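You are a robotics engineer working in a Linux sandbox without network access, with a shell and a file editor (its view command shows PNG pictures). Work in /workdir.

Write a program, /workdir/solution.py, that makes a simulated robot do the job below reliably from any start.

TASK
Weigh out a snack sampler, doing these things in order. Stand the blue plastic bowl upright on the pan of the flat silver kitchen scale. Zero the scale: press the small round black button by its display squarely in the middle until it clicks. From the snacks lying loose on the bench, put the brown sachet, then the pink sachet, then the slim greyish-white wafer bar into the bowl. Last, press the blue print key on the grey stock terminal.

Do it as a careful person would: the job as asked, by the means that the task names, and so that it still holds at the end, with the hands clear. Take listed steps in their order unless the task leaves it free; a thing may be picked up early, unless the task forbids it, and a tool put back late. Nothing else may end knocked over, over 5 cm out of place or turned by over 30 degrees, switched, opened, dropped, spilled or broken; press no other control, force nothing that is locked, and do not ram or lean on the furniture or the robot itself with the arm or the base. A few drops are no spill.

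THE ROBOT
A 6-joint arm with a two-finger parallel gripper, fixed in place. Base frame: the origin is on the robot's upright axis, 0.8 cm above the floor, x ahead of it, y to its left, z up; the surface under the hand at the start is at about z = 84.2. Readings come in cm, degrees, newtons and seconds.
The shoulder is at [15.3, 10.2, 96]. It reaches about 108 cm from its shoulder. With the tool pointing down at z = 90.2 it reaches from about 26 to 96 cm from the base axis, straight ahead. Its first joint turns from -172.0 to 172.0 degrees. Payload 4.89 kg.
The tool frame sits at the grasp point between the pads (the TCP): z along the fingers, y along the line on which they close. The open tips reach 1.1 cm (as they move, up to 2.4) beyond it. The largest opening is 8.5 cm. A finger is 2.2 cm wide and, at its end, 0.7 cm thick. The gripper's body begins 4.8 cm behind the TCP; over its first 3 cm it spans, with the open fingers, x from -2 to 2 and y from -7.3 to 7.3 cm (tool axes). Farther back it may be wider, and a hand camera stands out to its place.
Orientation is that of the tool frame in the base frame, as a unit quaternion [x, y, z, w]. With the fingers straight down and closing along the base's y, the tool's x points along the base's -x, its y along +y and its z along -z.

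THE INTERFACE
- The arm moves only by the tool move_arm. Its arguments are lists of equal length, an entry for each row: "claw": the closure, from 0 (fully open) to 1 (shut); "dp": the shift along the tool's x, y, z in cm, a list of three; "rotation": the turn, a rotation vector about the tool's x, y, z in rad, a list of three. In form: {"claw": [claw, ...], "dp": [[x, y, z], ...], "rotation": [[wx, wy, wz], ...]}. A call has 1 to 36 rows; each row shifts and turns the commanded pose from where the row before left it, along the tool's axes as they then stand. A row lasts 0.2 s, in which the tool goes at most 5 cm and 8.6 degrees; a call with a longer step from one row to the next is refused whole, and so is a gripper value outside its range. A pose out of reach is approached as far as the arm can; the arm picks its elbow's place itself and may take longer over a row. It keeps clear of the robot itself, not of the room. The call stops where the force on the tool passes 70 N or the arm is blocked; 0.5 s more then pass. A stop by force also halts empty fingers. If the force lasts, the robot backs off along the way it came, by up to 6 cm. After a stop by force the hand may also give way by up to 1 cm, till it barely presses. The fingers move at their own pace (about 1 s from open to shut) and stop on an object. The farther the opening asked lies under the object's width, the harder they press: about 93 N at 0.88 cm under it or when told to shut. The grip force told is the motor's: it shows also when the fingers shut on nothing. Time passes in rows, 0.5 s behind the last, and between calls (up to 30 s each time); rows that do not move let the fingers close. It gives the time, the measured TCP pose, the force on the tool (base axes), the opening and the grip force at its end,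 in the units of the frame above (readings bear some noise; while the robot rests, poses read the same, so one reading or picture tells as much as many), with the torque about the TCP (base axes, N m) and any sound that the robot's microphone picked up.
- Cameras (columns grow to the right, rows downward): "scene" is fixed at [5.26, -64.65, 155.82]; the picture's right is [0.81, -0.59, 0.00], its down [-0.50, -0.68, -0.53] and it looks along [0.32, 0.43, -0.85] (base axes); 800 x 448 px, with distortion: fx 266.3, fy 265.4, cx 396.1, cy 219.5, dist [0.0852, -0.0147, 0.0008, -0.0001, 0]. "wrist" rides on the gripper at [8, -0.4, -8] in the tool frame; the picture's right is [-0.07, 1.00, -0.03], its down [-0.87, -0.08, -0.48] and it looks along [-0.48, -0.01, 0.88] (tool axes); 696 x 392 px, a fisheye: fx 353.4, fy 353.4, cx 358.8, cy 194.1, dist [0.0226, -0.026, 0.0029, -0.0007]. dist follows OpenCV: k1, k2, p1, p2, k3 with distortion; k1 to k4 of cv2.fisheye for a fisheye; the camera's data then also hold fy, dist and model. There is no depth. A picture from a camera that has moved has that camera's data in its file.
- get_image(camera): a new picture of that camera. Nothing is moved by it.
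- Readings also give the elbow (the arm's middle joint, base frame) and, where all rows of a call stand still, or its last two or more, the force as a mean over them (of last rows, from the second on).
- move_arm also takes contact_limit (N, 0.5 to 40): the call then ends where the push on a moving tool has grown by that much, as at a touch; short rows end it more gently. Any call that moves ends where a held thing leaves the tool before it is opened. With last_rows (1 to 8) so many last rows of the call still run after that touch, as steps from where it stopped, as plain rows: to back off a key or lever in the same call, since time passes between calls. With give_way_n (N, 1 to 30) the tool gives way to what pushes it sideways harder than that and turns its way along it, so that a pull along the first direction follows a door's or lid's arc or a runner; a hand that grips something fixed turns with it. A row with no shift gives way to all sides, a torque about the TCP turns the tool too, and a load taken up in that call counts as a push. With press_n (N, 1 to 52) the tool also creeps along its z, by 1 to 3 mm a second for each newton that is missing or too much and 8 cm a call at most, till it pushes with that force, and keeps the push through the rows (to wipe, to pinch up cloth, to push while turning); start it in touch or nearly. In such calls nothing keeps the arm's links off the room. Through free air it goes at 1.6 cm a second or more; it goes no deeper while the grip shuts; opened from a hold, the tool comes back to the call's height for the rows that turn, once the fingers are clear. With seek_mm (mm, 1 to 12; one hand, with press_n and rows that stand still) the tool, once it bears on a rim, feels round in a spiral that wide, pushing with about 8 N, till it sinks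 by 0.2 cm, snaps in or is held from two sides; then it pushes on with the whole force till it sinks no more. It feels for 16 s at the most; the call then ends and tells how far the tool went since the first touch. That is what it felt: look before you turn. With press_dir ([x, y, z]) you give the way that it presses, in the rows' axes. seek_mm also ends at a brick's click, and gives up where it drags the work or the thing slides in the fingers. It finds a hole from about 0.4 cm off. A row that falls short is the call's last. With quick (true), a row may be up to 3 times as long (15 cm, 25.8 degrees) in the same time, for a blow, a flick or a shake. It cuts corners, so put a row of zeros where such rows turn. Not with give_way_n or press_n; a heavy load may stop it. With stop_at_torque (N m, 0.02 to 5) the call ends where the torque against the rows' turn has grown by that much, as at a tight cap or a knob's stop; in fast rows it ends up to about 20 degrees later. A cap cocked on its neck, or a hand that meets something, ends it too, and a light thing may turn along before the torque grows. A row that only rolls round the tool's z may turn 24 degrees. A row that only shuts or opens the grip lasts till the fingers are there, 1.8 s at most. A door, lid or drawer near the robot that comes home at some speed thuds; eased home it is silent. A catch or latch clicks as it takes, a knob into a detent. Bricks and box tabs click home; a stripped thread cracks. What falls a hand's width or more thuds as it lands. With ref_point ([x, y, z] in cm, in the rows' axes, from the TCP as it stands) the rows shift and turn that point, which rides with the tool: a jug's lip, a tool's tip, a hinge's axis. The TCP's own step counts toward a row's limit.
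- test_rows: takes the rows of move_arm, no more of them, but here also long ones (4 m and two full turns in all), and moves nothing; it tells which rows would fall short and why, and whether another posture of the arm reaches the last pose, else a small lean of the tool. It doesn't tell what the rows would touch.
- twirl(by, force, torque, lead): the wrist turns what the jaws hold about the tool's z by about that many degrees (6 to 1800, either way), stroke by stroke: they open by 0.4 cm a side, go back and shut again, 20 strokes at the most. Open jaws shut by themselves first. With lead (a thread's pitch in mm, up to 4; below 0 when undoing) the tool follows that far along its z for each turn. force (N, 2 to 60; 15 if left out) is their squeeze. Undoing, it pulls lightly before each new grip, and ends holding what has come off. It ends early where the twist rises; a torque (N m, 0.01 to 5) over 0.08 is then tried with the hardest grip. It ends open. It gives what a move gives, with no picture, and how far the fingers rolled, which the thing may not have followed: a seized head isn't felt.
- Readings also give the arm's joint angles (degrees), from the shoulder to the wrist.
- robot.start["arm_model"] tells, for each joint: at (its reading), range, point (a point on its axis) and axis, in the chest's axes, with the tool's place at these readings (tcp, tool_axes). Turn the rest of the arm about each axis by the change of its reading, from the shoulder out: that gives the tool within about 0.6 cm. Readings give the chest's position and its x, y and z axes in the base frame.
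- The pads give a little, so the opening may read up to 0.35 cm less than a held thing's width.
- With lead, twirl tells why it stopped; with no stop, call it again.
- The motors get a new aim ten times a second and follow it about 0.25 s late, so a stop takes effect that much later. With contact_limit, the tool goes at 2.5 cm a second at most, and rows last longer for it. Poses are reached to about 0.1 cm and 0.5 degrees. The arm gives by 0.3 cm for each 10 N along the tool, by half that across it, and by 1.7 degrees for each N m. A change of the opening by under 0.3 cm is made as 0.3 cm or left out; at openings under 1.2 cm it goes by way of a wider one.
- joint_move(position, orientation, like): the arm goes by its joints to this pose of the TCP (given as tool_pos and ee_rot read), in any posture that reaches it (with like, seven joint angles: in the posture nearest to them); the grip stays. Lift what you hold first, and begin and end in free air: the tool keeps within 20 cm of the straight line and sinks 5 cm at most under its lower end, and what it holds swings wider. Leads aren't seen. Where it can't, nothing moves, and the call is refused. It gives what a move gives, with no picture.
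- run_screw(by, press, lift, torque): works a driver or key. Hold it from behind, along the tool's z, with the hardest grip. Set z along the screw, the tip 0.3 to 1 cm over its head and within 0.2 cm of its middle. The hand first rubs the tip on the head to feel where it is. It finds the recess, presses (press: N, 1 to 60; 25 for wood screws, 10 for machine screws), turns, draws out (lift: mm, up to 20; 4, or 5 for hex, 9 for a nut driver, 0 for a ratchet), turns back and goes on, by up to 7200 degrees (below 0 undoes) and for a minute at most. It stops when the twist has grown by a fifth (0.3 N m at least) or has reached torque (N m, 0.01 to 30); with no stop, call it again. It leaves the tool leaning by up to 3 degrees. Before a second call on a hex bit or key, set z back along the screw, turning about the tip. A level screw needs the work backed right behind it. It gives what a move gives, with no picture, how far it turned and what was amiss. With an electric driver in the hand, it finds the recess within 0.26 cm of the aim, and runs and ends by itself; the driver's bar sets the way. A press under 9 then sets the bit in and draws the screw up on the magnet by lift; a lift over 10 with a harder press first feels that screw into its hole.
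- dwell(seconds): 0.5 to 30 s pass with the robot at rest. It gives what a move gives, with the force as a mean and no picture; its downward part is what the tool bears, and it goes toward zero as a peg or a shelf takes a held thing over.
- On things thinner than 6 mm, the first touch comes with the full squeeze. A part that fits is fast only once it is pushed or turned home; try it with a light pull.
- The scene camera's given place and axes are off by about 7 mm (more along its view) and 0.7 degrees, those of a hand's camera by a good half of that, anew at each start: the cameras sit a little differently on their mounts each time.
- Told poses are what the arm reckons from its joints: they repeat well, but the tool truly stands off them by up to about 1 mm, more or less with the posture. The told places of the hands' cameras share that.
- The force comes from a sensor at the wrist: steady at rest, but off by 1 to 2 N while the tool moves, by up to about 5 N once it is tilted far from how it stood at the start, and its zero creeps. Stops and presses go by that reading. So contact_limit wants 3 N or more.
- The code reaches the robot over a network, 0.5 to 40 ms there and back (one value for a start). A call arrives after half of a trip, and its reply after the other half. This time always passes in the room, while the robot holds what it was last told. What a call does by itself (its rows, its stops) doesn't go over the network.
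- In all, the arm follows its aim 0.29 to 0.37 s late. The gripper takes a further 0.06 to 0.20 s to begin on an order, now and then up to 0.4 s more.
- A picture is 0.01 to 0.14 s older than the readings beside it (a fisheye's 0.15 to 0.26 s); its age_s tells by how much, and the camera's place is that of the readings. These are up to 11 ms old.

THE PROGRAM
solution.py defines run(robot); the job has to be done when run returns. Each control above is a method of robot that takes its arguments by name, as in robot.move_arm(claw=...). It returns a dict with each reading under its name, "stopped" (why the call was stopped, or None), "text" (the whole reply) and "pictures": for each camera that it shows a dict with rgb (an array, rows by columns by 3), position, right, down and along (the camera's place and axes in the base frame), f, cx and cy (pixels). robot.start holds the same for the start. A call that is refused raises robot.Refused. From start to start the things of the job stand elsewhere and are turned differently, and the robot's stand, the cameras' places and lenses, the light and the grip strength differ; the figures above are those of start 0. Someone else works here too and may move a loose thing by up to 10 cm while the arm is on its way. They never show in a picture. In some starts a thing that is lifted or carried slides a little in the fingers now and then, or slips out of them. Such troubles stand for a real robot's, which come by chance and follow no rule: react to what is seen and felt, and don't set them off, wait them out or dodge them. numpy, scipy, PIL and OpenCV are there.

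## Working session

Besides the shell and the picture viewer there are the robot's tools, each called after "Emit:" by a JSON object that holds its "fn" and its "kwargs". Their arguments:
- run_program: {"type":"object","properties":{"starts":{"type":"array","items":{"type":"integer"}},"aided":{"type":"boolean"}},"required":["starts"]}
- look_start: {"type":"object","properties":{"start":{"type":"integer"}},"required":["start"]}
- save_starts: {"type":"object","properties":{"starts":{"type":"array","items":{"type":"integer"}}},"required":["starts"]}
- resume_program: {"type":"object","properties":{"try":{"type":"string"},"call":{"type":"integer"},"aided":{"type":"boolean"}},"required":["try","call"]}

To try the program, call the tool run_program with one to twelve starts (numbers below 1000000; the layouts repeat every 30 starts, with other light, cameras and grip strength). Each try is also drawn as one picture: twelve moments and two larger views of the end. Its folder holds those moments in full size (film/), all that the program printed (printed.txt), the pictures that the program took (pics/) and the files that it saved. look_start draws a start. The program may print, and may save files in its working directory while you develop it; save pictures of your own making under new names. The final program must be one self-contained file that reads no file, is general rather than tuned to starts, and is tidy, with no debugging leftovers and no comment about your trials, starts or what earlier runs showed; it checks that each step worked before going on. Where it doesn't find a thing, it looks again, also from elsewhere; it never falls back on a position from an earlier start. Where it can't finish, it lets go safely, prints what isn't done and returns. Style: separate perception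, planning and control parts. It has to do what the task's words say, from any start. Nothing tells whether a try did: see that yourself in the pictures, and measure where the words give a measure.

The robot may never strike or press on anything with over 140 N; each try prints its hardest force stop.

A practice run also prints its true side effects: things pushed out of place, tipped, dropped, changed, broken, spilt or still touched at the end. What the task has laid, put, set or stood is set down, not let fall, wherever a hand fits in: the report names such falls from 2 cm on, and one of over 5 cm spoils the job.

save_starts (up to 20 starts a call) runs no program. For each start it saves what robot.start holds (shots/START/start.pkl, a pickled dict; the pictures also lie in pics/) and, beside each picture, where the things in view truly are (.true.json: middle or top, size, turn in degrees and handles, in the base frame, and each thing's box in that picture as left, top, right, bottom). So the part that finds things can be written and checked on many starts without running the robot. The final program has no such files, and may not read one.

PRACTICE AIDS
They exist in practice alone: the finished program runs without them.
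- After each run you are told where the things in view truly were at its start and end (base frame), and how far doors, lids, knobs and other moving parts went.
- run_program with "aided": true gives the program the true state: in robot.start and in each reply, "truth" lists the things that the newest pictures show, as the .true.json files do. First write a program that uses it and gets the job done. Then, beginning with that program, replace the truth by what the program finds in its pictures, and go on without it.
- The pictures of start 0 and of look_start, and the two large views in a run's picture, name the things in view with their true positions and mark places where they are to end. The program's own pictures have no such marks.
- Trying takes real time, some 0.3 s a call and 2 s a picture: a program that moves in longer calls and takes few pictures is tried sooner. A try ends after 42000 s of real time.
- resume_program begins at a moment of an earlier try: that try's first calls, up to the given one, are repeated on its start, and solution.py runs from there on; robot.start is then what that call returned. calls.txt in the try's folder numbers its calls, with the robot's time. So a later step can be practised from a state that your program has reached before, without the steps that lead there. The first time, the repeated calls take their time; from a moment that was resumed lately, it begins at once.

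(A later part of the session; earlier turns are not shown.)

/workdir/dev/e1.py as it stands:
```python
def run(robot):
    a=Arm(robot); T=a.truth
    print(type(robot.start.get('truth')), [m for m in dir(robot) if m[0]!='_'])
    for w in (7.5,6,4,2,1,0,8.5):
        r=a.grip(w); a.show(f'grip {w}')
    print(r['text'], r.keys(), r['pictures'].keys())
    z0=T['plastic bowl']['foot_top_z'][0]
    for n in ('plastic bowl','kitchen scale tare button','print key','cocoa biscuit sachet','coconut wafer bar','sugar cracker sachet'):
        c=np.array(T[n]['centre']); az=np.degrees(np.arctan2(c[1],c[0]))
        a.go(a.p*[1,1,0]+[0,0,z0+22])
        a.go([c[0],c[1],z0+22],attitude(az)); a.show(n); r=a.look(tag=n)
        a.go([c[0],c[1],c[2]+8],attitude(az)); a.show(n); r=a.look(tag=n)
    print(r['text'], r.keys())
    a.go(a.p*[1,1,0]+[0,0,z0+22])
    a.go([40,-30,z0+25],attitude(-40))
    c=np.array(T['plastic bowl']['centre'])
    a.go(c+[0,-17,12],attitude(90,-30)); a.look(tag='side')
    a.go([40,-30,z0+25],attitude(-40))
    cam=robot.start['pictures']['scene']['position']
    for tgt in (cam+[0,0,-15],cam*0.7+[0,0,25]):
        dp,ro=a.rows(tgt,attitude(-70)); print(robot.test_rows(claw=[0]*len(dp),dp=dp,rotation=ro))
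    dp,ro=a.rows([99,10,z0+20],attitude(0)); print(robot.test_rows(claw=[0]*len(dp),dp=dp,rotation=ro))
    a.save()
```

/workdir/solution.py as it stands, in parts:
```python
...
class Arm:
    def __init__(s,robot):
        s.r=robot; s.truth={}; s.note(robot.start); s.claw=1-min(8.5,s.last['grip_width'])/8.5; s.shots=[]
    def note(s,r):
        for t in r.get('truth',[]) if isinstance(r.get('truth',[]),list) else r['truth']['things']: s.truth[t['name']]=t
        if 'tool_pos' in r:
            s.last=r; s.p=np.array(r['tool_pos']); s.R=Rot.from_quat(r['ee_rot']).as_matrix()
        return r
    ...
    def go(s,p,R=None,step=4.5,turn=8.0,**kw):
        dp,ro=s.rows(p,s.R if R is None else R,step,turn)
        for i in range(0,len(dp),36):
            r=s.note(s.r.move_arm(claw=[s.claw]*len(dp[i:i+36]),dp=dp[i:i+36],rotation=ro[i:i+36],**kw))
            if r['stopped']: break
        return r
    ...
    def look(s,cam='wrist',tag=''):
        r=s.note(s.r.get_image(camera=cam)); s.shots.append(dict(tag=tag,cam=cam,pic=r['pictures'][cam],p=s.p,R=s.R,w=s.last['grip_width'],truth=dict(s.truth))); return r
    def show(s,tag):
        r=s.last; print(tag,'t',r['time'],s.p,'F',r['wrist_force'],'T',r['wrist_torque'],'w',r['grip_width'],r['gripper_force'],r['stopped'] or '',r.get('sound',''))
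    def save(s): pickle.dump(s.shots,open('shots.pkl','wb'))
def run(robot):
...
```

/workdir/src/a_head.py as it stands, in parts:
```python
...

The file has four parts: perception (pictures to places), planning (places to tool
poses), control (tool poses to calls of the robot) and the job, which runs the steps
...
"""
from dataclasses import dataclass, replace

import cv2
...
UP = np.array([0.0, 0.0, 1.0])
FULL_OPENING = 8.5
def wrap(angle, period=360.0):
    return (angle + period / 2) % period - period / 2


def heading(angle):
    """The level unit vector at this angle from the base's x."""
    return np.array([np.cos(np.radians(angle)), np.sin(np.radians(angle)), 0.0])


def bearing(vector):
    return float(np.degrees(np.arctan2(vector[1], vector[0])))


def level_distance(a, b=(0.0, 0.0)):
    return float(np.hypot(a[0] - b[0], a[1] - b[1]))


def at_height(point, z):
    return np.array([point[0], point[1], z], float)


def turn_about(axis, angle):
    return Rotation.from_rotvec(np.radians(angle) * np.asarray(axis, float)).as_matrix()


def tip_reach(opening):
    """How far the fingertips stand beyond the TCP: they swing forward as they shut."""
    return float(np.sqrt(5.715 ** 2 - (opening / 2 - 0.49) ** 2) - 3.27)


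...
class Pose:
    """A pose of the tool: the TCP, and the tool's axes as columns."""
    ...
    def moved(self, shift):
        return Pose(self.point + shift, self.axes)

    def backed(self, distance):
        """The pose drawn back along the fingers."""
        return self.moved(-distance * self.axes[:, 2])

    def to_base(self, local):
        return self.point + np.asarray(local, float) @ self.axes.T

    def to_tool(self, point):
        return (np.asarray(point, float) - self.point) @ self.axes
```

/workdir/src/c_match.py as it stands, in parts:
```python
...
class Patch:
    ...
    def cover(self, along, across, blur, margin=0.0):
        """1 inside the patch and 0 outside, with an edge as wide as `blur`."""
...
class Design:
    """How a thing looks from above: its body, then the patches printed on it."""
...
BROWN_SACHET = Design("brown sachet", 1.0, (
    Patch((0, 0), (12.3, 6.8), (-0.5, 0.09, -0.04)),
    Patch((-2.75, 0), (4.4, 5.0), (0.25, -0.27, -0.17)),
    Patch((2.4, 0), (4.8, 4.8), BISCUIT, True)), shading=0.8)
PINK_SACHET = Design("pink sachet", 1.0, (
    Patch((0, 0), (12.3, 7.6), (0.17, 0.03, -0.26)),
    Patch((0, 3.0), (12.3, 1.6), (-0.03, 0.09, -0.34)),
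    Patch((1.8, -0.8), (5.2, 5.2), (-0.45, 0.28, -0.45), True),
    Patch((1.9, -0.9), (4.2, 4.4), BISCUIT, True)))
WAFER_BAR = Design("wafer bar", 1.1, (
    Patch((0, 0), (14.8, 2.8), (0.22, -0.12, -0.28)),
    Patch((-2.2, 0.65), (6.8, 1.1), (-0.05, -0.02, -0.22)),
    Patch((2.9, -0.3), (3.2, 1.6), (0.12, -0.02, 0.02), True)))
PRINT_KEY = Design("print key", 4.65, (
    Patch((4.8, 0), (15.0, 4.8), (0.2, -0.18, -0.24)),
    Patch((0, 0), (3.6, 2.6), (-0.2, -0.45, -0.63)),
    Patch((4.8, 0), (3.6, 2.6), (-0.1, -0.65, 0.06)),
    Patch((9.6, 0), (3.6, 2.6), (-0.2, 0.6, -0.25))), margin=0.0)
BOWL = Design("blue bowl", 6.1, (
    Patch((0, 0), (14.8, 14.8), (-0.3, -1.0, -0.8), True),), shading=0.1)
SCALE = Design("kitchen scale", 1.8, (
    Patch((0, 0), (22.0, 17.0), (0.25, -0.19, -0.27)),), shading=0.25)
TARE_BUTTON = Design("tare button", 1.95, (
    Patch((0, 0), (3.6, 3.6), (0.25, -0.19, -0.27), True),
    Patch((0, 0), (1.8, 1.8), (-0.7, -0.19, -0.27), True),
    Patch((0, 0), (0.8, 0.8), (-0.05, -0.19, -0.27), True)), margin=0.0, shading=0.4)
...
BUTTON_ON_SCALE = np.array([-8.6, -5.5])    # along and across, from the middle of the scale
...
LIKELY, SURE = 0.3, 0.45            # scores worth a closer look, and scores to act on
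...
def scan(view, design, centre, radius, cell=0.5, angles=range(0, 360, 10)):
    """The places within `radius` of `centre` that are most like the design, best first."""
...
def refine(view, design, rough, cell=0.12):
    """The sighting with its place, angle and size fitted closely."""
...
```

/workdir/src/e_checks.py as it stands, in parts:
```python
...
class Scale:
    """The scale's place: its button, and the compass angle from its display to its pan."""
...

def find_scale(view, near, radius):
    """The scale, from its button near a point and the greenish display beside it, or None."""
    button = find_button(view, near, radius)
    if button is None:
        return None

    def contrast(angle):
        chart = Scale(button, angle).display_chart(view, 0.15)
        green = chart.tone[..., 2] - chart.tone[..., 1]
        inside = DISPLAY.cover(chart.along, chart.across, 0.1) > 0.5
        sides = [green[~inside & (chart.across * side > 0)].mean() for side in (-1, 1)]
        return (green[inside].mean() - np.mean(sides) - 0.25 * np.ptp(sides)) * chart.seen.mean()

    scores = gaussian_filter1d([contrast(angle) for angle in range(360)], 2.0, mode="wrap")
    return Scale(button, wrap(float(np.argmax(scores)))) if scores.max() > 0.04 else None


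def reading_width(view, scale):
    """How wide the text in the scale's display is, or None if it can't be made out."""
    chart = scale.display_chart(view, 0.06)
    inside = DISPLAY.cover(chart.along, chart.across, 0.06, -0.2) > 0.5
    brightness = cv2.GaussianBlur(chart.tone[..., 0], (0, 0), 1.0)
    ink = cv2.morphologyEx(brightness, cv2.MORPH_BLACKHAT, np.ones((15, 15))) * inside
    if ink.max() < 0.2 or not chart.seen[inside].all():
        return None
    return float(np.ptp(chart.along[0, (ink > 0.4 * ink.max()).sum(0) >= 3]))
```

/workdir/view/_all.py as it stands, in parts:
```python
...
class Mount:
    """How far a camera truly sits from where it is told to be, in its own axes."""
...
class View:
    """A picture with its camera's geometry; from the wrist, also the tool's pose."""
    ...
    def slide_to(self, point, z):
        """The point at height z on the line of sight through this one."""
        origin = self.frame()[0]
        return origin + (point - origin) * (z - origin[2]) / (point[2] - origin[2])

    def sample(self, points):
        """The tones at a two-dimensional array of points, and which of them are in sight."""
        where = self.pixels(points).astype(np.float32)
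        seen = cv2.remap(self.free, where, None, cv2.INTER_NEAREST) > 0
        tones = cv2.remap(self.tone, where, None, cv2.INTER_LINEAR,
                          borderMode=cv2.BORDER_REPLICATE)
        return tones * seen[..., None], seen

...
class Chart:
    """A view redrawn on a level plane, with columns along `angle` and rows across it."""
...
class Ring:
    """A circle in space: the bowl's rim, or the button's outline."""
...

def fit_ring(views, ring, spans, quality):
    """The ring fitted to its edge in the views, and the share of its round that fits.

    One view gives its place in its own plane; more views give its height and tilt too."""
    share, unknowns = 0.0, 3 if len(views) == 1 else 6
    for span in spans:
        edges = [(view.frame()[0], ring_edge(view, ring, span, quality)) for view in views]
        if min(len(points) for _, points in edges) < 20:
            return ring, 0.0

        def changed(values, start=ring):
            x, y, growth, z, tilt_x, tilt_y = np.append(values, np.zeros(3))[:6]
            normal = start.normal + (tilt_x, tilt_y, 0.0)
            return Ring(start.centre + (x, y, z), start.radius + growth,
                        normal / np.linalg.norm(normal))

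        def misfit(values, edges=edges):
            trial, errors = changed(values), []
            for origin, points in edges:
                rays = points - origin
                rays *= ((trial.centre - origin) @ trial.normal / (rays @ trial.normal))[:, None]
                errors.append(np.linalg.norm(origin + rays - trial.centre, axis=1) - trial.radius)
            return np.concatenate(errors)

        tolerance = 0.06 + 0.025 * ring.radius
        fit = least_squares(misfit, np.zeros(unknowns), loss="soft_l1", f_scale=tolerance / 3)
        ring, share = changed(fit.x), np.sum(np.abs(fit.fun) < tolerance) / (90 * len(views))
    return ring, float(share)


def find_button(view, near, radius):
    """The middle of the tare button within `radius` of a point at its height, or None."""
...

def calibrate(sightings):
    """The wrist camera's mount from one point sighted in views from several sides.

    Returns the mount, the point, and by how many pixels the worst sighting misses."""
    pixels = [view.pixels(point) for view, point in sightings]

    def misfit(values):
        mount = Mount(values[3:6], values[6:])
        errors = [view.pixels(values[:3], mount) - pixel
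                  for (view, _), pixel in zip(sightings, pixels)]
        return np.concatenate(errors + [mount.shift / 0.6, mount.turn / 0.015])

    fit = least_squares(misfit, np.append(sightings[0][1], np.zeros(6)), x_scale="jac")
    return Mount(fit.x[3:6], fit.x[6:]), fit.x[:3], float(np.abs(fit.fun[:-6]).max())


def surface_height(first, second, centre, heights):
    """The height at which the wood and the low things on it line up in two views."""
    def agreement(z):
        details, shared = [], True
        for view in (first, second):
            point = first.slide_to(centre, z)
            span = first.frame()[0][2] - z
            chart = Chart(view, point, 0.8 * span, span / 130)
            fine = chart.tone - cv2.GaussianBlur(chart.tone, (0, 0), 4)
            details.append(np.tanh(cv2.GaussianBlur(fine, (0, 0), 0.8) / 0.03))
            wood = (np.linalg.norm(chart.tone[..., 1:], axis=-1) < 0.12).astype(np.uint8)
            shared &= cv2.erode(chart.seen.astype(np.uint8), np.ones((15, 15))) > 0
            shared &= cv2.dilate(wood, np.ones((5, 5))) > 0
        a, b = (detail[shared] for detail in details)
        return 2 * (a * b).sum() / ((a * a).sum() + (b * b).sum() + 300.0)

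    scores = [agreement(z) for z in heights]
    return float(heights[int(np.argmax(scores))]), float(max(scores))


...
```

```bash
cd /workdir && cat >> src/e_checks.py <<'EOF'
def bare_wood(view, points):
    """Which of a two-dimensional array of points show bare bench, and which are in sight."""
    tones, seen = view.sample(points)
    return seen & (np.linalg.norm(tones[..., 1:], axis=-1) < 0.14) & (tones[..., 0] > -0.7), seen


def clutter(view, points):
    """The share of the points at which something lies on the bench."""
    wood, seen = bare_wood(view, points)
    return float(np.mean(seen & ~wood))


def slide_in_grip(gripped, now, design):
    """How far a snack has slid along the tool's x since it was gripped, and how like itself
    it still looks there, from 0 to 1."""
    cell, play = 0.12, np.array([3.0, 0.6])

    def top(view, extra):
        x, y = np.meshgrid(np.arange(-1.0 - extra[0], 0.4 * design.body.size[0] + extra[0], cell),
                           np.arange(-0.38 * design.body.size[1] - extra[1],
                                     0.38 * design.body.size[1] + extra[1], cell))
        tones, _ = view.sample(view.tool.to_base(np.stack([x, y, np.full_like(x, 1.2)], -1)))
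        return cv2.GaussianBlur(tones * np.float32([0.5, 1, 1]), (0, 0), 2.0)

    wide, narrow = top(now, play), top(gripped, 0 * play)
    errors = cv2.matchTemplate(wide, narrow, cv2.TM_SQDIFF) / narrow[..., 0].size
    row, column = np.unravel_index(np.argmin(errors), errors.shape)
    return column * cell - play[0], float(np.sqrt(max(errors[row, column], 0)))


def bowl_contents(view, rim):
    """A chart of what lies in the bowl."""
    return Chart(view, rim.centre - 1.5 * UP, 0.85 * rim.radius, 0.15)


def changed_area(before, after):
    """The area in cm2 over which two charts of the bowl's contents differ."""
    change = cv2.GaussianBlur((after.tone - before.tone) * np.float32([0.5, 1, 1]), (0, 0), 2.0)
    inside = (np.hypot(after.along, after.across) < after.along.max()) & before.seen & after.seen
    changed = ((np.linalg.norm(change, axis=-1) > 0.2) & inside).astype(np.uint8)
    return float(cv2.morphologyEx(changed, cv2.MORPH_OPEN, np.ones((9, 9))).sum() * after.cell ** 2)


EOF
sed -i 's/return Chart(view, rim.centre - 1.5 \* UP, 0.85 \* rim.radius, 0.15)/return Chart(view, rim.centre - 1.5 * UP, 0.43 * BOWL.body.size[0], 0.15)/' src/e_checks.py
cat > src/f_plan.py <<'EOF'
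# ======================================================================================
# Planning
# ======================================================================================

STRAIGHT_DOWN = np.diag([-1.0, 1.0, -1.0])
WRIST_MIDDLE = -20.0        # the yaw, from straight outward, with the last joint at mid-range
EASY_REACH = 88.0           # beyond this the arm has to draw in as it rises
BOWL_WALL_LEAN = 18.5


@dataclass(frozen=True)
class Snack:
    """A snack and how it is handled."""
    design: Design
    squeeze: float          # the opening that holds it, as a share of its width
    tip_height: float       # of the fingertips over the pan when it rests in the bowl
    turn: float             # how it is laid in the bowl, from the scale's long axis

    @property
    def width(self):
        return self.design.body.size[1]

    @property
    def wide_opening(self):
        return min(self.width + 2.0, FULL_OPENING)


SNACKS = (Snack(BROWN_SACHET, 0.77, 1.3, 45.0),
          Snack(PINK_SACHET, 0.76, 2.5, 45.0),
          Snack(WAFER_BAR, 0.58, 3.9, -45.0))


def attitude(yaw, lean=0.0, toward=0.0):
    """Fingers down with the camera looking along `yaw`, then leant toward a compass angle."""
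    return turn_about(heading(toward - 90), lean) @ turn_about(UP, yaw) @ STRAIGHT_DOWN


def lean_of(direction):
    """The shortest turn that takes the upright to this direction."""
    axis = np.cross(UP, direction)
    return Rotation.from_rotvec(axis / np.sinc(np.arcsin(np.linalg.norm(axis)) / np.pi))


def coordinates(pose):
    """A pose as its point, its lean, and its yaw counted within the last joint's range."""
    lean = lean_of(-pose.axes[:, 2])
    middle = bearing(pose.point) + WRIST_MIDDLE
    yaw = middle + wrap(bearing(lean.inv().apply(-pose.axes[:, 0])) - middle)
    return np.concatenate([pose.point, np.degrees(lean.as_rotvec()), [yaw]])


def poses_between(start, goal, step, turn):
    """Poses from after the start up to the goal, at most `step` and `turn` apart."""
    first = coordinates(start)
    change = coordinates(goal) - first
    count = 1 + int(max(np.linalg.norm(change[:3]) / step,
                        (np.linalg.norm(change[3:6]) + abs(change[6])) / turn))
    return [Pose(c[:3], Rotation.from_rotvec(np.radians(c[3:6])).as_matrix() @ attitude(c[6]))
            for c in first + np.outer(np.arange(1, count + 1) / count, change)]


def raised(pose, z):
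    """The pose lifted to height z at least, and drawn in where the arm is stretched."""
    rise = max(z - pose.point[2], 0.0)
    inward = np.clip(level_distance(pose.point) - EASY_REACH, 0.0, 0.4 * rise)
    return pose.moved(rise * UP - inward * heading(bearing(pose.point)))


def route(start, goal, floor):
    """Waypoints to the goal that cross the bench no lower than `floor`."""
    return [raised(pose, floor) for pose in (start, goal) if pose.point[2] < floor - 0.3] + [goal]


def overview_poses(spot):
    """Poses from which the wrist camera sees the bench round a spot, best first."""
    outward = bearing(spot)
    least = np.clip(1.5 * (level_distance(spot) - 78.0), 0.0, 25.0)
    poses = [Pose(spot, attitude(outward, least + more, outward)) for more in (0, 10, 20)]
    return [Pose(pose.to_base((3.5, 0.0, -27.0)), pose.axes) for pose in poses]


def display_pose(button, yaw):
    """A slanting look at the button and the display, which keeps the glare off them."""
    return Pose(button, attitude(yaw, 20.0, yaw)).backed(12.0)


def calibration_poses(button):
    """Looks at the button from many sides and distances."""
    outward = bearing(button)
    return [Pose(button, attitude(outward + yaw, lean, outward + toward)).backed(distance)
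            for yaw, lean, toward, distance in ((45, 20, -45, 12), (90, 0, 0, 10), (0, 15, 180, 10),
                                                (-90, 0, 0, 10), (-45, 20, 45, 12), (0, 0, 0, 20))]


def rim_grasp(rim, yaw, side):
    """The pose with the bowl's wall between the fingers, on the left (90) or right (-90)."""
    point = rim.centre + (rim.radius - 0.3) * rim.outward(yaw + side) - 0.2 * rim.normal
    axes = attitude(yaw, BOWL_WALL_LEAN, yaw + side + 180)
    return Pose(point, lean_of(rim.normal).as_matrix() @ axes)


def strip(start, end, width):
    """A grid of points on the level strip between two points."""
    across = heading(bearing(end - start) + 90)
    return np.linspace(start, end, 30)[:, None] + np.outer(np.linspace(-0.5, 0.5, 15) * width, across)


def bowl_sides(view, rim, yaw, bench):
    """The two sides on which the bowl can be taken, the freer one first."""
    def crowding(side):
        centre, outward = at_height(rim.centre, bench), heading(yaw + side)
        return clutter(view, strip(centre + (rim.radius + 2) * outward,
                                   centre + (rim.radius + 5) * outward, 5.0))

    return sorted((90, -90), key=crowding)


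def way_is_clear(view, rim, scale, bench):
    """Whether only bare bench lies between the bowl and the scale."""
    start, end = at_height(rim.centre, bench), at_height(scale.pan, bench)
    points = strip(start, end, 1.6 * rim.radius)
    local = (points - scale.spot(np.zeros(2))) @ turn_about(UP, scale.angle)
    between = ((SCALE.body.cover(local[..., 0], local[..., 1], 0.1, 2.5) < 0.5)
               & (np.linalg.norm(points - view.slide_to(rim.centre, bench), axis=-1) > rim.radius + 3))
    return np.mean(between & ~bare_wood(view, points)[0]) < 0.02


def hand_meets_bowl(pose, opening, rim):
    """Whether the finger links or the camera would come against the bowl."""
    span = opening / 2 + 3.5
    parts = pose.to_base([(0, -span, -5.0), (0, span, -5.0), (8.0, 0, -6.0)])
    return any(level_distance(part, rim.centre) < rim.radius + room
               for part, room in zip(parts, (1.0, 1.0, 3.5)))


def snack_grasps(view, snack, sighting, bench, rim):
    """Poses with the open fingertips on the bench at both sides of the snack, best first."""
    outward, gap = bearing(sighting.point), snack.wide_opening / 2
    options = []
    for yaw, offset, lean in product((sighting.angle, sighting.angle + 180),
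                                     (0.0, -1.0, 1.0, -2.0, 2.0), (0.0, 8.0, 15.0)):
        twist = abs(wrap(yaw - outward - WRIST_MIDDLE / 2))
        spot, along = at_height(sighting.spot(offset), bench), 1.4 * heading(yaw)
        axes = attitude(yaw, lean, outward + wrap(yaw - outward, 180))
        pose = Pose(spot, axes).backed(tip_reach(2 * gap) + 1.1 * np.tan(np.radians(lean)))
        tips = [spot + (gap + 0.7) * heading(yaw + side) for side in (90, -90)]
        crowding = sum(clutter(view, strip(tip - along, tip + along, 0.8)) for tip in tips)
        cost = (twist / 60 + 0.6 * abs(offset) + 0.3 * lean + 4 * crowding
                + 10 * hand_meets_bowl(pose, 2 * gap, rim))
        if twist < 150:
            options.append((cost, pose))
    return [pose for _, pose in sorted(options, key=lambda option: option[0])]


def laying_pose(snack, opening, offset, scale, rim):
    """The pose that rests a snack, held `offset` along the tool's x, in the bowl's middle."""
    height = scale.pan[2] + snack.tip_height + tip_reach(opening)
    axes = attitude(bearing(rim.centre) + snack.turn)
    return Pose(at_height(rim.centre, height) - offset * axes[:, 0], axes)


def pressing_poses(spot, yaw):
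    """Poses with the shut fingertips on a key, the upright one first."""
    return [Pose(spot, attitude(yaw, lean, bearing(spot))).backed(tip_reach(0.0))
            for lean in (0.0, 8.0, 16.0)]


EOF
cat > src/g_control.py <<'EOF'
# ======================================================================================
# Control
# ======================================================================================

ROWS_PER_CALL = 36
TOUCH_FORCE = 3.5
PRESS_FORCES = (5, 10, 18, 28, 40, 52)


class Setback(Exception):
    """A step didn't go as planned."""


class Arm:
    """Moves the tool by poses in the base frame, and keeps the newest readings."""

    def __init__(self, robot):
        self.robot, self.mount = robot, Mount()
        self._note(robot.start)
        self.claw = float(np.clip(1 - self.opening / FULL_OPENING, 0, 1))

    def _note(self, reply):
        self.pose = Pose(np.array(reply["tool_pos"], float),
                         Rotation.from_quat(reply["ee_rot"]).as_matrix())
        self.opening, self.grip_force = reply["grip_width"], reply["gripper_force"]
        return reply

    def _path(self, waypoints, step, turn=8.0):
        path = [self.pose]
        for goal in waypoints:
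            path += poses_between(path[-1], goal, step, turn)
        return path

    def _rows(self, path):
        pairs = list(zip(path, path[1:]))
        return {"claw": [self.claw] * len(pairs),
                "dp": [a.to_tool(b.point).tolist() for a, b in pairs],
                "rotation": [Rotation.from_matrix(a.axes.T @ b.axes).as_rotvec().tolist()
                             for a, b in pairs]}

    def _follow(self, path, **options):
        for first in range(0, len(path) - 1, ROWS_PER_CALL):
            rows = self._rows(path[first:first + ROWS_PER_CALL + 1])
            reply = self._note(self.robot.move_arm(**rows, **options))
            if reply["stopped"]:
                break
        return reply

    def first_reachable(self, poses, floor):
        """The first of the poses that the arm can get to by a route over `floor`."""
        for pose in poses:
            path = self._path(route(self.pose, pose, floor), step=12.0, turn=25.0)
            if not self.robot.test_rows(**self._rows(path)).get("would fall short"):
                return pose
        raise Setback("the place is out of reach")

    def move(self, *waypoints, step=4.5):
        """Go through the waypoints, `step` cm in a row."""
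        stopped = self._follow(self._path(waypoints, step))["stopped"]
        if stopped or np.linalg.norm(self.pose.point - waypoints[-1].point) > 1.5:
            raise Setback(stopped or "the arm fell short")

    def travel(self, goal, floor, step=4.5):
        self.move(*route(self.pose, goal, floor), step=step)

    def feel(self, goal, step=0.2):
        """Creep toward the goal; tells whether a touch ended the move."""
        return bool(self._follow(self._path([goal], step), contact_limit=TOUCH_FORCE)["stopped"])

    def push_till_click(self):
        """Push along the fingers, harder and harder; tells whether a click was heard."""
        return any("click" in str(self._follow([self.pose] * 6, press_n=force).get("heard"))
                   for force in PRESS_FORCES)

    def grip(self, opening):
        self.claw = float(np.clip(1 - opening / FULL_OPENING, 0, 1))
        if abs(self.opening - opening) > 0.15:
            self._follow([self.pose] * 2)

    def look(self):
        """A view from the wrist, taken once the arm is at rest."""
        self._note(self.robot.dwell(seconds=0.5))
        picture = self.robot.get_image(camera="wrist")["pictures"]["wrist"]
        return View(picture, self.mount, self.pose, self.opening)

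    def look_from_room(self):
        return View(self.robot.get_image(camera="scene")["pictures"]["scene"], Mount())


EOF
cat > src/h_job.py <<'EOF'
# ======================================================================================
# The job
# ======================================================================================

ATTEMPTS = 5
TRAVEL_HEIGHT = 16.0        # of the TCP over the bench
CARRY_STEP = 3.0
OFF_MIDDLE = 2.0            # how far the bowl may stand from the middle of the pan
ZERO_WIDTH = 3.4            # "0 g" is narrower than this, any other weight here wider


class Lookout:
    """Takes the wrist camera to where things may be, until it has seen them well."""

    def __init__(self, arm):
        self.arm, self.bench = arm, None
        self.wide_views, self.hints = [], {}

    @property
    def floor(self):
        return self.bench + TRAVEL_HEIGHT

    def measure_bench(self):
        """The bench's height, roughly, from views a little to the side of each other."""
        self.arm.grip(FULL_OPENING)
        start, first = self.arm.pose, self.arm.look()
        self.wide_views += [self.arm.look_from_room(), first]
        heights = start.point[2] - np.arange(12.0, 65.0, 0.5)
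        for side in (-90, 90, 0):
            self.arm.move(start.moved(10.0 * heading(bearing(start.point) + side)))
            self.wide_views.append(self.arm.look())
            height, agreement = surface_height(first, self.wide_views[-1],
                                               start.point - 36.0 * UP, heights)
            if agreement > 0.2:
                self.bench = height
                return
        raise Setback("the bench wasn't seen")

    def overview(self, spot):
        self.arm.grip(FULL_OPENING)
        self.arm.travel(self.arm.first_reachable(overview_poses(spot), self.floor), self.floor)
        return self.arm.look()

    def _hints(self, design):
        """The likely sightings of a design in all wide views so far."""
        scans = self.hints.setdefault(design.name, [])
        for view in self.wide_views[len(scans):]:
            centre, radius = (view.tool.point, 45.0) if view.tool else ((0.0, 0.0), 105.0)
            scans.append(scan(view, design, at_height(centre, self.bench + design.height), radius))
        found = [sighting for sightings in scans for sighting in sightings
                 if sighting.score > LIKELY and 30.0 < level_distance(sighting.point) < 105.0]
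        return [sighting.point for sighting in sorted(found, key=lambda s: -s.score)]

    def _shows_bench(self, spot):
        square = strip(spot - (12.0, 0.0, 0.0), spot + (12.0, 0.0, 0.0), 24.0)
        return any(bare_wood(view, square)[0].mean() > 0.25 for view in self.wide_views)

    def _leads(self, design, near):
        """Spots to look at: where the thing last was, where views hint at it, the whole bench."""
        grid = [np.array([x, y, self.bench]) for x, y in product(range(-90, 91, 20), repeat=2)
                if 35.0 < np.hypot(x, y) < 100.0]
        visited = []

        def unvisited(spots, apart):
            return [s for s in spots if all(level_distance(s, v) > apart for v in visited)]

        while True:
            spots = unvisited(near + self._hints(design), 6.0)
            if not spots:
                self.wide_views.append(self.arm.look_from_room())
                spots = unvisited(self._hints(design), 6.0) or sorted(
                    filter(self._shows_bench, unvisited(grid, 11.0)),
                    key=lambda spot: level_distance(spot, self.arm.pose.point))
            if not spots or len(visited) > 40:
                return
            visited.append(spots[0])
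            yield at_height(spots[0], self.bench + design.height)

    def candidates(self, design, near=()):
        """Good sightings of the design from above, each with its view."""
        for spot in self._leads(design, list(near)):
            try:
                view = self.overview(spot)
            except Setback:
                continue
            self.wide_views.append(view)
            sighting = scan(view, design, spot, 14.0, cell=0.35)[0]
            if sighting.score > SURE:
                yield refine(view, design, sighting, 0.25), view

    def find(self, design, near=()):
        for found in self.candidates(design, near):
            return found
        raise Setback(f"the {design.name} wasn't found")

    def find_close(self, design, rough, pose):
        """The sighting checked and refined from just over a working pose."""
        self.arm.travel(raised(pose, rough.point[2] + 9.0), self.floor)
        view = self.arm.look()
        sighting = scan(view, design, rough.point, 4.0, cell=0.3)[0]
        if sighting.score < LIKELY:
            raise Setback(f"the {design.name} isn't where it was seen")
        return refine(view, design, sighting), view

    def scale_near(self, button, radius):
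        """The scale if its button is near this point, else None, and the view of it."""
        pose = self.arm.first_reachable([display_pose(button, bearing(button))], self.floor)
        self.arm.travel(pose, self.floor)
        view = self.arm.look()
        return find_scale(view, button, radius), view

    def find_scale(self):
        """The scale, known by its button; the button also serves to calibrate the camera."""
        for body, _ in self.candidates(SCALE):
            corners = [body.spot(*(sign * BUTTON_ON_SCALE)) for sign in (1, -1)]
            for corner in sorted(corners, key=level_distance):
                scale, view = self.scale_near(corner, 5.0)
                if scale:
                    button = self._calibrate_on(scale.button, view)
                    self.bench = button[2] - TARE_BUTTON.height
                    return Scale(button, (find_scale(view, button, 2.0) or scale).angle)
        raise Setback("the kitchen scale wasn't found")

    def _calibrate_on(self, button, first_view):
        sightings = [(first_view, button)]
        for pose in calibration_poses(button):
            self.arm.move(pose)
            view = self.arm.look()
            point = find_button(view, button, 5.0)
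            if point is not None:
                sightings.append((view, point))
        mount, button, miss = calibrate(sightings)
        if len(sightings) < 5 or miss > 5.0:
            raise Setback("the views of the scale's button don't agree")
        self.arm.mount.shift, self.arm.mount.turn = mount.shift, mount.turn
        return button

    def find_bowl(self, near=()):
        """The bowl's rim, measured in two views, and the view from straight above."""
        rough, view = self.find(BOWL, near)
        outward = bearing(rough.point)
        self.arm.move(Pose(rough.point, attitude(outward, 25.0, outward + 90)).backed(18.0))
        start = Ring(rough.point, BOWL.body.size[0] / 2, UP)
        rim, share = fit_ring([view, self.arm.look()], start, (3.0, 1.5, 0.8, 0.6), blueness)
        if share < 0.5 or abs(rim.radius / start.radius - 1) > 0.15:
            raise Setback("the bowl's rim wasn't made out")
        return (replace(rim, normal=UP) if rim.tilt < 6.0 else rim), view

    def rim_again(self, view, rim):
        """The rim of the standing bowl, measured anew in one view."""
        found, share = fit_ring([view], rim, (2.5, 1.0, 0.6), blueness)
        if share < 0.35 or abs(found.radius - rim.radius) > 0.5:
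            raise Setback("the bowl isn't where it stood")
        return replace(found, radius=rim.radius)


class Job:
    """The steps of the task. Each raises a Setback unless it has seen that it worked."""

    def __init__(self, robot):
        self.arm = Arm(robot)
        self.lookout = Lookout(self.arm)
        self.scale = self.rim = self.contents = None
        self.taken_from = None      # the pose and the opening at which a held thing was taken
        self.last_seen = {}         # by name, the places at which to look for a thing first
        self.grasps = Counter()     # by name, how often a snack has been gripped

    def steps(self):
        yield "find the scale", self.find_scale
        yield "stand the bowl on the scale", self.stand_bowl
        yield "zero the scale", self.zero_scale
        for snack in SNACKS:
            yield f"put the {snack.design.name} into the bowl", partial(self.put_in_bowl, snack)
        yield "press the print key", self.press_print

    def persist(self, name, step):
        """Try a step until it works or the attempts run out; tells which."""
        for _ in range(ATTEMPTS):
            try:
                step()
                return True
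            except (Setback, self.arm.robot.Refused) as setback:
                print(f"Setback while trying to {name}: {setback}")
                self.clear_hand()
        return False

    def clear_hand(self):
        """Set a held thing down where it came from, and lift the open hand clear."""
        if self.lookout.bench is None:
            return
        if self.taken_from:
            (pose, opening), self.taken_from = self.taken_from, None
            with suppress(Setback):
                self.arm.travel(pose.moved(1.5 * UP), self.lookout.floor, CARRY_STEP)
                self.arm.feel(pose)
            self.arm.grip(opening)
        with suppress(Setback):
            self.arm.move(raised(self.arm.pose, self.lookout.floor))
        self.arm.grip(FULL_OPENING)

    def carry(self, design, *waypoints, step=CARRY_STEP):
        """Move with a held thing; if it slips out, note where."""
        try:
            self.arm.move(*waypoints, step=step)
        except Setback as setback:
            if "left the tool" in str(setback):
                self.note_loss(design)
            raise

    def note_loss(self, design):
        self.taken_from = None
        self.last_seen[design.name] = [self.arm.pose.point]

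    def find_scale(self):
        if self.lookout.bench is None:
            self.lookout.measure_bench()
        self.scale = self.lookout.find_scale()

    def look_at_scale(self):
        """A view of the display; notes it if the scale has been shifted."""
        scale, view = self.lookout.scale_near(self.scale.button, 13.0)
        if scale is None:
            raise Setback("the scale's button and display weren't seen")
        if (level_distance(scale.button, self.scale.button) > 0.3
                or abs(wrap(scale.angle - self.scale.angle)) > 4.0):
            self.scale = scale
        return view

    def bowl_stands(self):
        return self.rim.tilt == 0 and level_distance(self.rim.centre, self.scale.pan) < OFF_MIDDLE

    def stand_bowl(self):
        self.rim, view = self.lookout.find_bowl(self.last_seen.get(BOWL.name, ()))
        self.last_seen[BOWL.name] = [self.rim.centre]
        if not self.bowl_stands():
            self.move_bowl(view)
            self.last_seen[BOWL.name] = [self.scale.pan]
            self.rim, view = self.lookout.find_bowl([self.scale.pan])
        self.look_at_scale()
        if not self.bowl_stands():
            raise Setback("the bowl doesn't stand in the middle of the pan")

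    def move_bowl(self, view):
        arm, bench, pan = self.arm, self.lookout.bench, self.scale.pan
        yaw = bearing(self.rim.centre + pan)
        side = bowl_sides(view, self.rim, yaw, bench)[0]
        grasp = rim_grasp(self.rim, yaw, side)
        place = rim_grasp(Ring(pan + BOWL.height * UP, self.rim.radius, UP), yaw, side)
        arm.grip(3.6)
        arm.travel(grasp.backed(4.0), self.lookout.floor)
        if arm.feel(grasp, step=0.5):
            raise Setback("a finger met the bowl's rim")
        arm.grip(0.25)
        self.taken_from = grasp, 3.6
        if arm.opening < 0.4:
            raise Setback("the fingers shut beside the bowl's wall")
        lift = 1.5 if way_is_clear(view, self.rim, self.scale, bench) else 6.0
        floor = max(place.point[2], grasp.point[2]) + lift
        self.carry(BOWL, *route(arm.pose, place.moved(1.5 * UP), floor))
        if not arm.feel(place.moved(-1.5 * UP)):
            raise Setback("the bowl didn't touch the pan")
        arm.grip(3.6)
        self.taken_from = None
        arm.move(arm.pose.backed(5.0), step=2.0)

    def press(self, pose):
        """Press a key with the shut fingers; tells whether it clicked."""
        self.arm.grip(0.0)
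        self.arm.move(pose.backed(2.5))
        if self.arm.feel(pose.backed(0.6), step=0.4):
            raise Setback("the fingers met something over the key")
        clicked = self.arm.push_till_click()
        self.arm.move(pose.backed(3.0))
        return clicked

    def zero_scale(self):
        yaw = bearing(self.scale.pan - self.scale.button)
        above = pressing_poses(self.scale.button, yaw)[0].backed(7.5)
        self.arm.travel(above, self.lookout.floor)
        button = find_button(self.arm.look(), self.scale.button, 1.5)
        if button is None:
            self.stand_bowl()
            raise Setback("the button isn't where it was seen")
        clicked = self.press(pressing_poses(button, yaw)[0])
        self.clear_hand()
        width = reading_width(self.look_at_scale(), self.scale)
        if not (clicked if width is None else width < ZERO_WIDTH):
            raise Setback("the scale doesn't show zero")

    def look_into_bowl(self):
        above = Pose(self.rim.centre, attitude(bearing(self.rim.centre))).backed(12.0)
        self.arm.travel(above, self.lookout.floor)
        self.arm.grip(FULL_OPENING)
        view = self.arm.look()
        self.rim = self.lookout.rim_again(view, self.rim)
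        return bowl_contents(view, self.rim)

    def lies_in_bowl(self, snack):
        """Whether the bowl has gained something of the snack's size."""
        contents = self.look_into_bowl()
        gained = changed_area(self.contents, contents) > 0.25 * np.prod(snack.design.body.size)
        if gained:
            self.contents = contents
        return gained

    def put_in_bowl(self, snack):
        if self.contents is None:
            self.contents = self.look_into_bowl()
        if self.grasps[snack.design.name] and self.lies_in_bowl(snack):
            return
        self.lay_in_bowl(snack, *self.take(snack))
        if not self.lies_in_bowl(snack):
            raise Setback("it doesn't show in the bowl")

    def take(self, snack):
        """Grip the snack; gives the view of it in the fingers, and its place along the tool's x."""
        arm, lookout, design = self.arm, self.lookout, snack.design

        def best_grasp(sighting, view):
            self.last_seen[design.name] = [sighting.point]
            return arm.first_reachable(snack_grasps(view, snack, sighting, lookout.bench, self.rim),
                                       lookout.bench + 9.0)

        sighting, view = lookout.find(design, self.last_seen.get(design.name, ()))
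        sighting, view = lookout.find_close(design, sighting, best_grasp(sighting, view))
        grasp = best_grasp(sighting, view)
        arm.grip(snack.wide_opening)
        arm.travel(grasp.moved(3.5 * UP), arm.pose.point[2])
        arm.feel(grasp.moved(-0.8 * UP))
        if arm.pose.point[2] > grasp.point[2] + 0.7:
            raise Setback("a finger came down on something")
        opening = snack.squeeze * snack.width - min(self.grasps[design.name], 2) * 0.2
        self.grasps[design.name] += 1
        arm.move(arm.pose.backed(tip_reach(opening) - tip_reach(snack.wide_opening) + 0.15))
        arm.grip(opening)
        self.taken_from = arm.pose, snack.wide_opening
        return arm.look(), arm.pose.to_tool(sighting.point)[0]

    def check_grip(self, design, gripped):
        """A view of the held snack, and how far it has slid; a Setback if it is gone."""
        view = self.arm.look()
        slide, error = slide_in_grip(gripped, view, design)
        if error > 0.5:
            self.note_loss(design)
            raise Setback("it isn't between the fingers")
        return view, slide

    def lay_in_bowl(self, snack, gripped, offset):
        arm, design = self.arm, snack.design
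        height = self.rim.centre[2] + 6.0
        self.carry(design, raised(arm.pose, arm.pose.point[2] + 3.0), step=1.0)
        self.carry(design, raised(arm.pose, height))
        self.check_grip(design, gripped)
        self.carry(design, raised(laying_pose(snack, arm.opening, offset, self.scale, self.rim), height))
        view, slide = self.check_grip(design, gripped)
        self.rim = self.lookout.rim_again(view, self.rim)
        rest = laying_pose(snack, arm.opening, offset, self.scale, self.rim)
        self.carry(design, raised(rest, height - 2.0))
        arm.feel(rest, step=0.4)
        arm.grip(snack.width + 0.3)
        self.taken_from = None
        self.last_seen[design.name] = [self.rim.centre]
        arm.move(raised(arm.pose, height), step=1.0)

    def press_print(self):
        def best_pose(key):
            return self.arm.first_reachable(pressing_poses(key.point, key.angle - 90),
                                            key.point[2] + 9.0)

        key, _ = self.lookout.find(PRINT_KEY)
        key, _ = self.lookout.find_close(PRINT_KEY, key, best_pose(key))
        if not self.press(best_pose(key)):
            raise Setback("the key didn't click")


def run(robot):
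    job = Job(robot)
    left = list(job.steps())
    while left and job.persist(*left[0]):
        left.pop(0)
    job.clear_hand()
    print("Not done: " + "; ".join(name for name, _ in left) if left else "All steps are done.")
EOF
python - <<'EOF'
s=open('/workdir/src/a_head.py').read()
s=s.replace("from dataclasses import dataclass, replace\n","from collections import Counter\nfrom contextlib import suppress\nfrom dataclasses import dataclass, replace\nfrom functools import partial\nfrom itertools import product\n")
open('/workdir/src/a_head.py','w').write(s)
s=open('/workdir/src/c_match.py').read()
s=s.replace('Design("tare button", 1.95','Design("tare button", 1.85')
open('/workdir/src/c_match.py','w').write(s)
EOF
cat > dev/trace.py <<'EOF'


# ---- development trace (not part of the final program)
import pickle as _pickle, time as _time
np.set_printoptions(precision=2, suppress=True, linewidth=200)
_SHOTS, _LOG, _STATE = [], [], {"t": 0.0, "truth": {}, "tag": ""}
def _log(*a): _LOG.append(f"{_STATE['t']:6.1f} #{len(_SHOTS)-1:<3d} " + " ".join(str(x) for x in a))
def _short(r):
    if isinstance(r, (tuple, list)): return "(" + ", ".join(_short(x) for x in r[:3]) + ")"
    if isinstance(r, Sighting): return f"S{r.point} a{r.angle:.0f} s{r.score:.2f} z{r.zoom:.2f}"
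    if isinstance(r, Ring): return f"R{r.centre} r{r.radius:.2f} t{r.tilt:.1f}"
    if isinstance(r, Scale): return f"Scale{r.button} a{r.angle:.0f} pan{r.pan}"
    if isinstance(r, Mount): return f"M{r.shift}{np.degrees(r.turn)}"
    if isinstance(r, Pose): return f"P{coordinates(r)}"
    if isinstance(r, (float, np.floating)): return f"{r:.3f}"
    if isinstance(r, (View, Chart)): return "."
    return str(r)
def _trace(name, when=lambda *a, **k: True):
    f = globals()[name]
    def g(*a, **k):
        r = f(*a, **k)
        if when(*a, **k): _log(name, *[x.name for x in a if isinstance(x, Design)], _short(r[:2] if name == "scan" else r))
        return r
    globals()[name] = g
for _n in ("surface_height", "calibrate", "find_scale", "reading_width", "slide_in_grip", "changed_area", "refine", "way_is_clear", "bowl_sides"):
    if _n in globals(): _trace(_n)
_trace("scan", lambda v, d, c, r, *a, **k: r < 40 and d is not TARE_BUTTON)
_trace("fit_ring", lambda v, ring, *a: ring.radius > 3)
class _Spy:
    def __init__(s, robot): s.r, s.start, s.Refused, s.last = robot, robot.start, robot.Refused, robot.start
    def __getattr__(s, name):
        def call(**k):
            import sys
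            r = getattr(s.r, name)(**k)
            tr = r.get("truth") or []
            for t in (tr if isinstance(tr, list) else tr["things"]): _STATE["truth"][t["name"]] = t
            f, names = sys._getframe(1), []
            while f: names.append(f.f_code.co_name); f = f.f_back
            where = "<".join(n for n in names[:names.index("persist") if "persist" in names else 3] if n[0] not in "_<")
            if "tool_pos" in r: s.last = r; _STATE["t"] = r["time"]
            if name == "get_image":
                l = s.last; c = k["camera"]
                _SHOTS.append(dict(tag=where, cam=c, pic=r["pictures"][c], p=np.array(l["tool_pos"]), R=Rotation.from_quat(l["ee_rot"]).as_matrix(), w=l["grip_width"], t=l["time"], truth=dict(_STATE["truth"]), mount=(_STATE["arm"].mount.shift, _STATE["arm"].mount.turn)))
            if name == "test_rows" and r.get("would fall short"): _log("short", str(r["would fall short"])[:120])
            if name == "move_arm" and (r["stopped"] or r.get("heard") or len(k) > 3 or len(k["claw"]) == 1 and "grip" in where):
                _log(where, np.array(r["tool_pos"]), "F", r["wrist_force"], "w", r["grip_width"], r["gripper_force"], k.get("press_n", ""), (r["stopped"] or "")[:40], r.get("heard") or "")
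            return r
        return call
_arm_init, _run, _print = Arm.__init__, run, print
def _init(self, robot): _arm_init(self, robot); _STATE["arm"] = self
Arm.__init__ = _init
def print(*a): _print(f"[{_STATE['t']:.0f}s]", *a); _log("PRINT", *a)
def run(robot):
    t0 = _time.process_time()
    try: _run(_Spy(robot))
    finally:
        _log("cpu", round(_time.process_time() - t0, 1))
        open("log.txt", "w").write("\n".join(_LOG) + "\n"); _pickle.dump(_SHOTS, open("shots.pkl", "wb"))
EOF
cat > build.sh <<'EOF'
#!/bin/sh
# ./build.sh [extra files]: joins the parts into solution.py
cd /workdir && cat src/*.py "$@" > solution.py && python -c "import solution" && rm -rf __pycache__ && wc -l solution.py
EOF
chmod +x build.sh; mv dev/trace.py dev/spy.py; ./build.sh dev/spy.py; df -h /workdir | tail -1
```

```text
1278 solution.py
/dev/vda        252G  2.0G   80G   3% /
```

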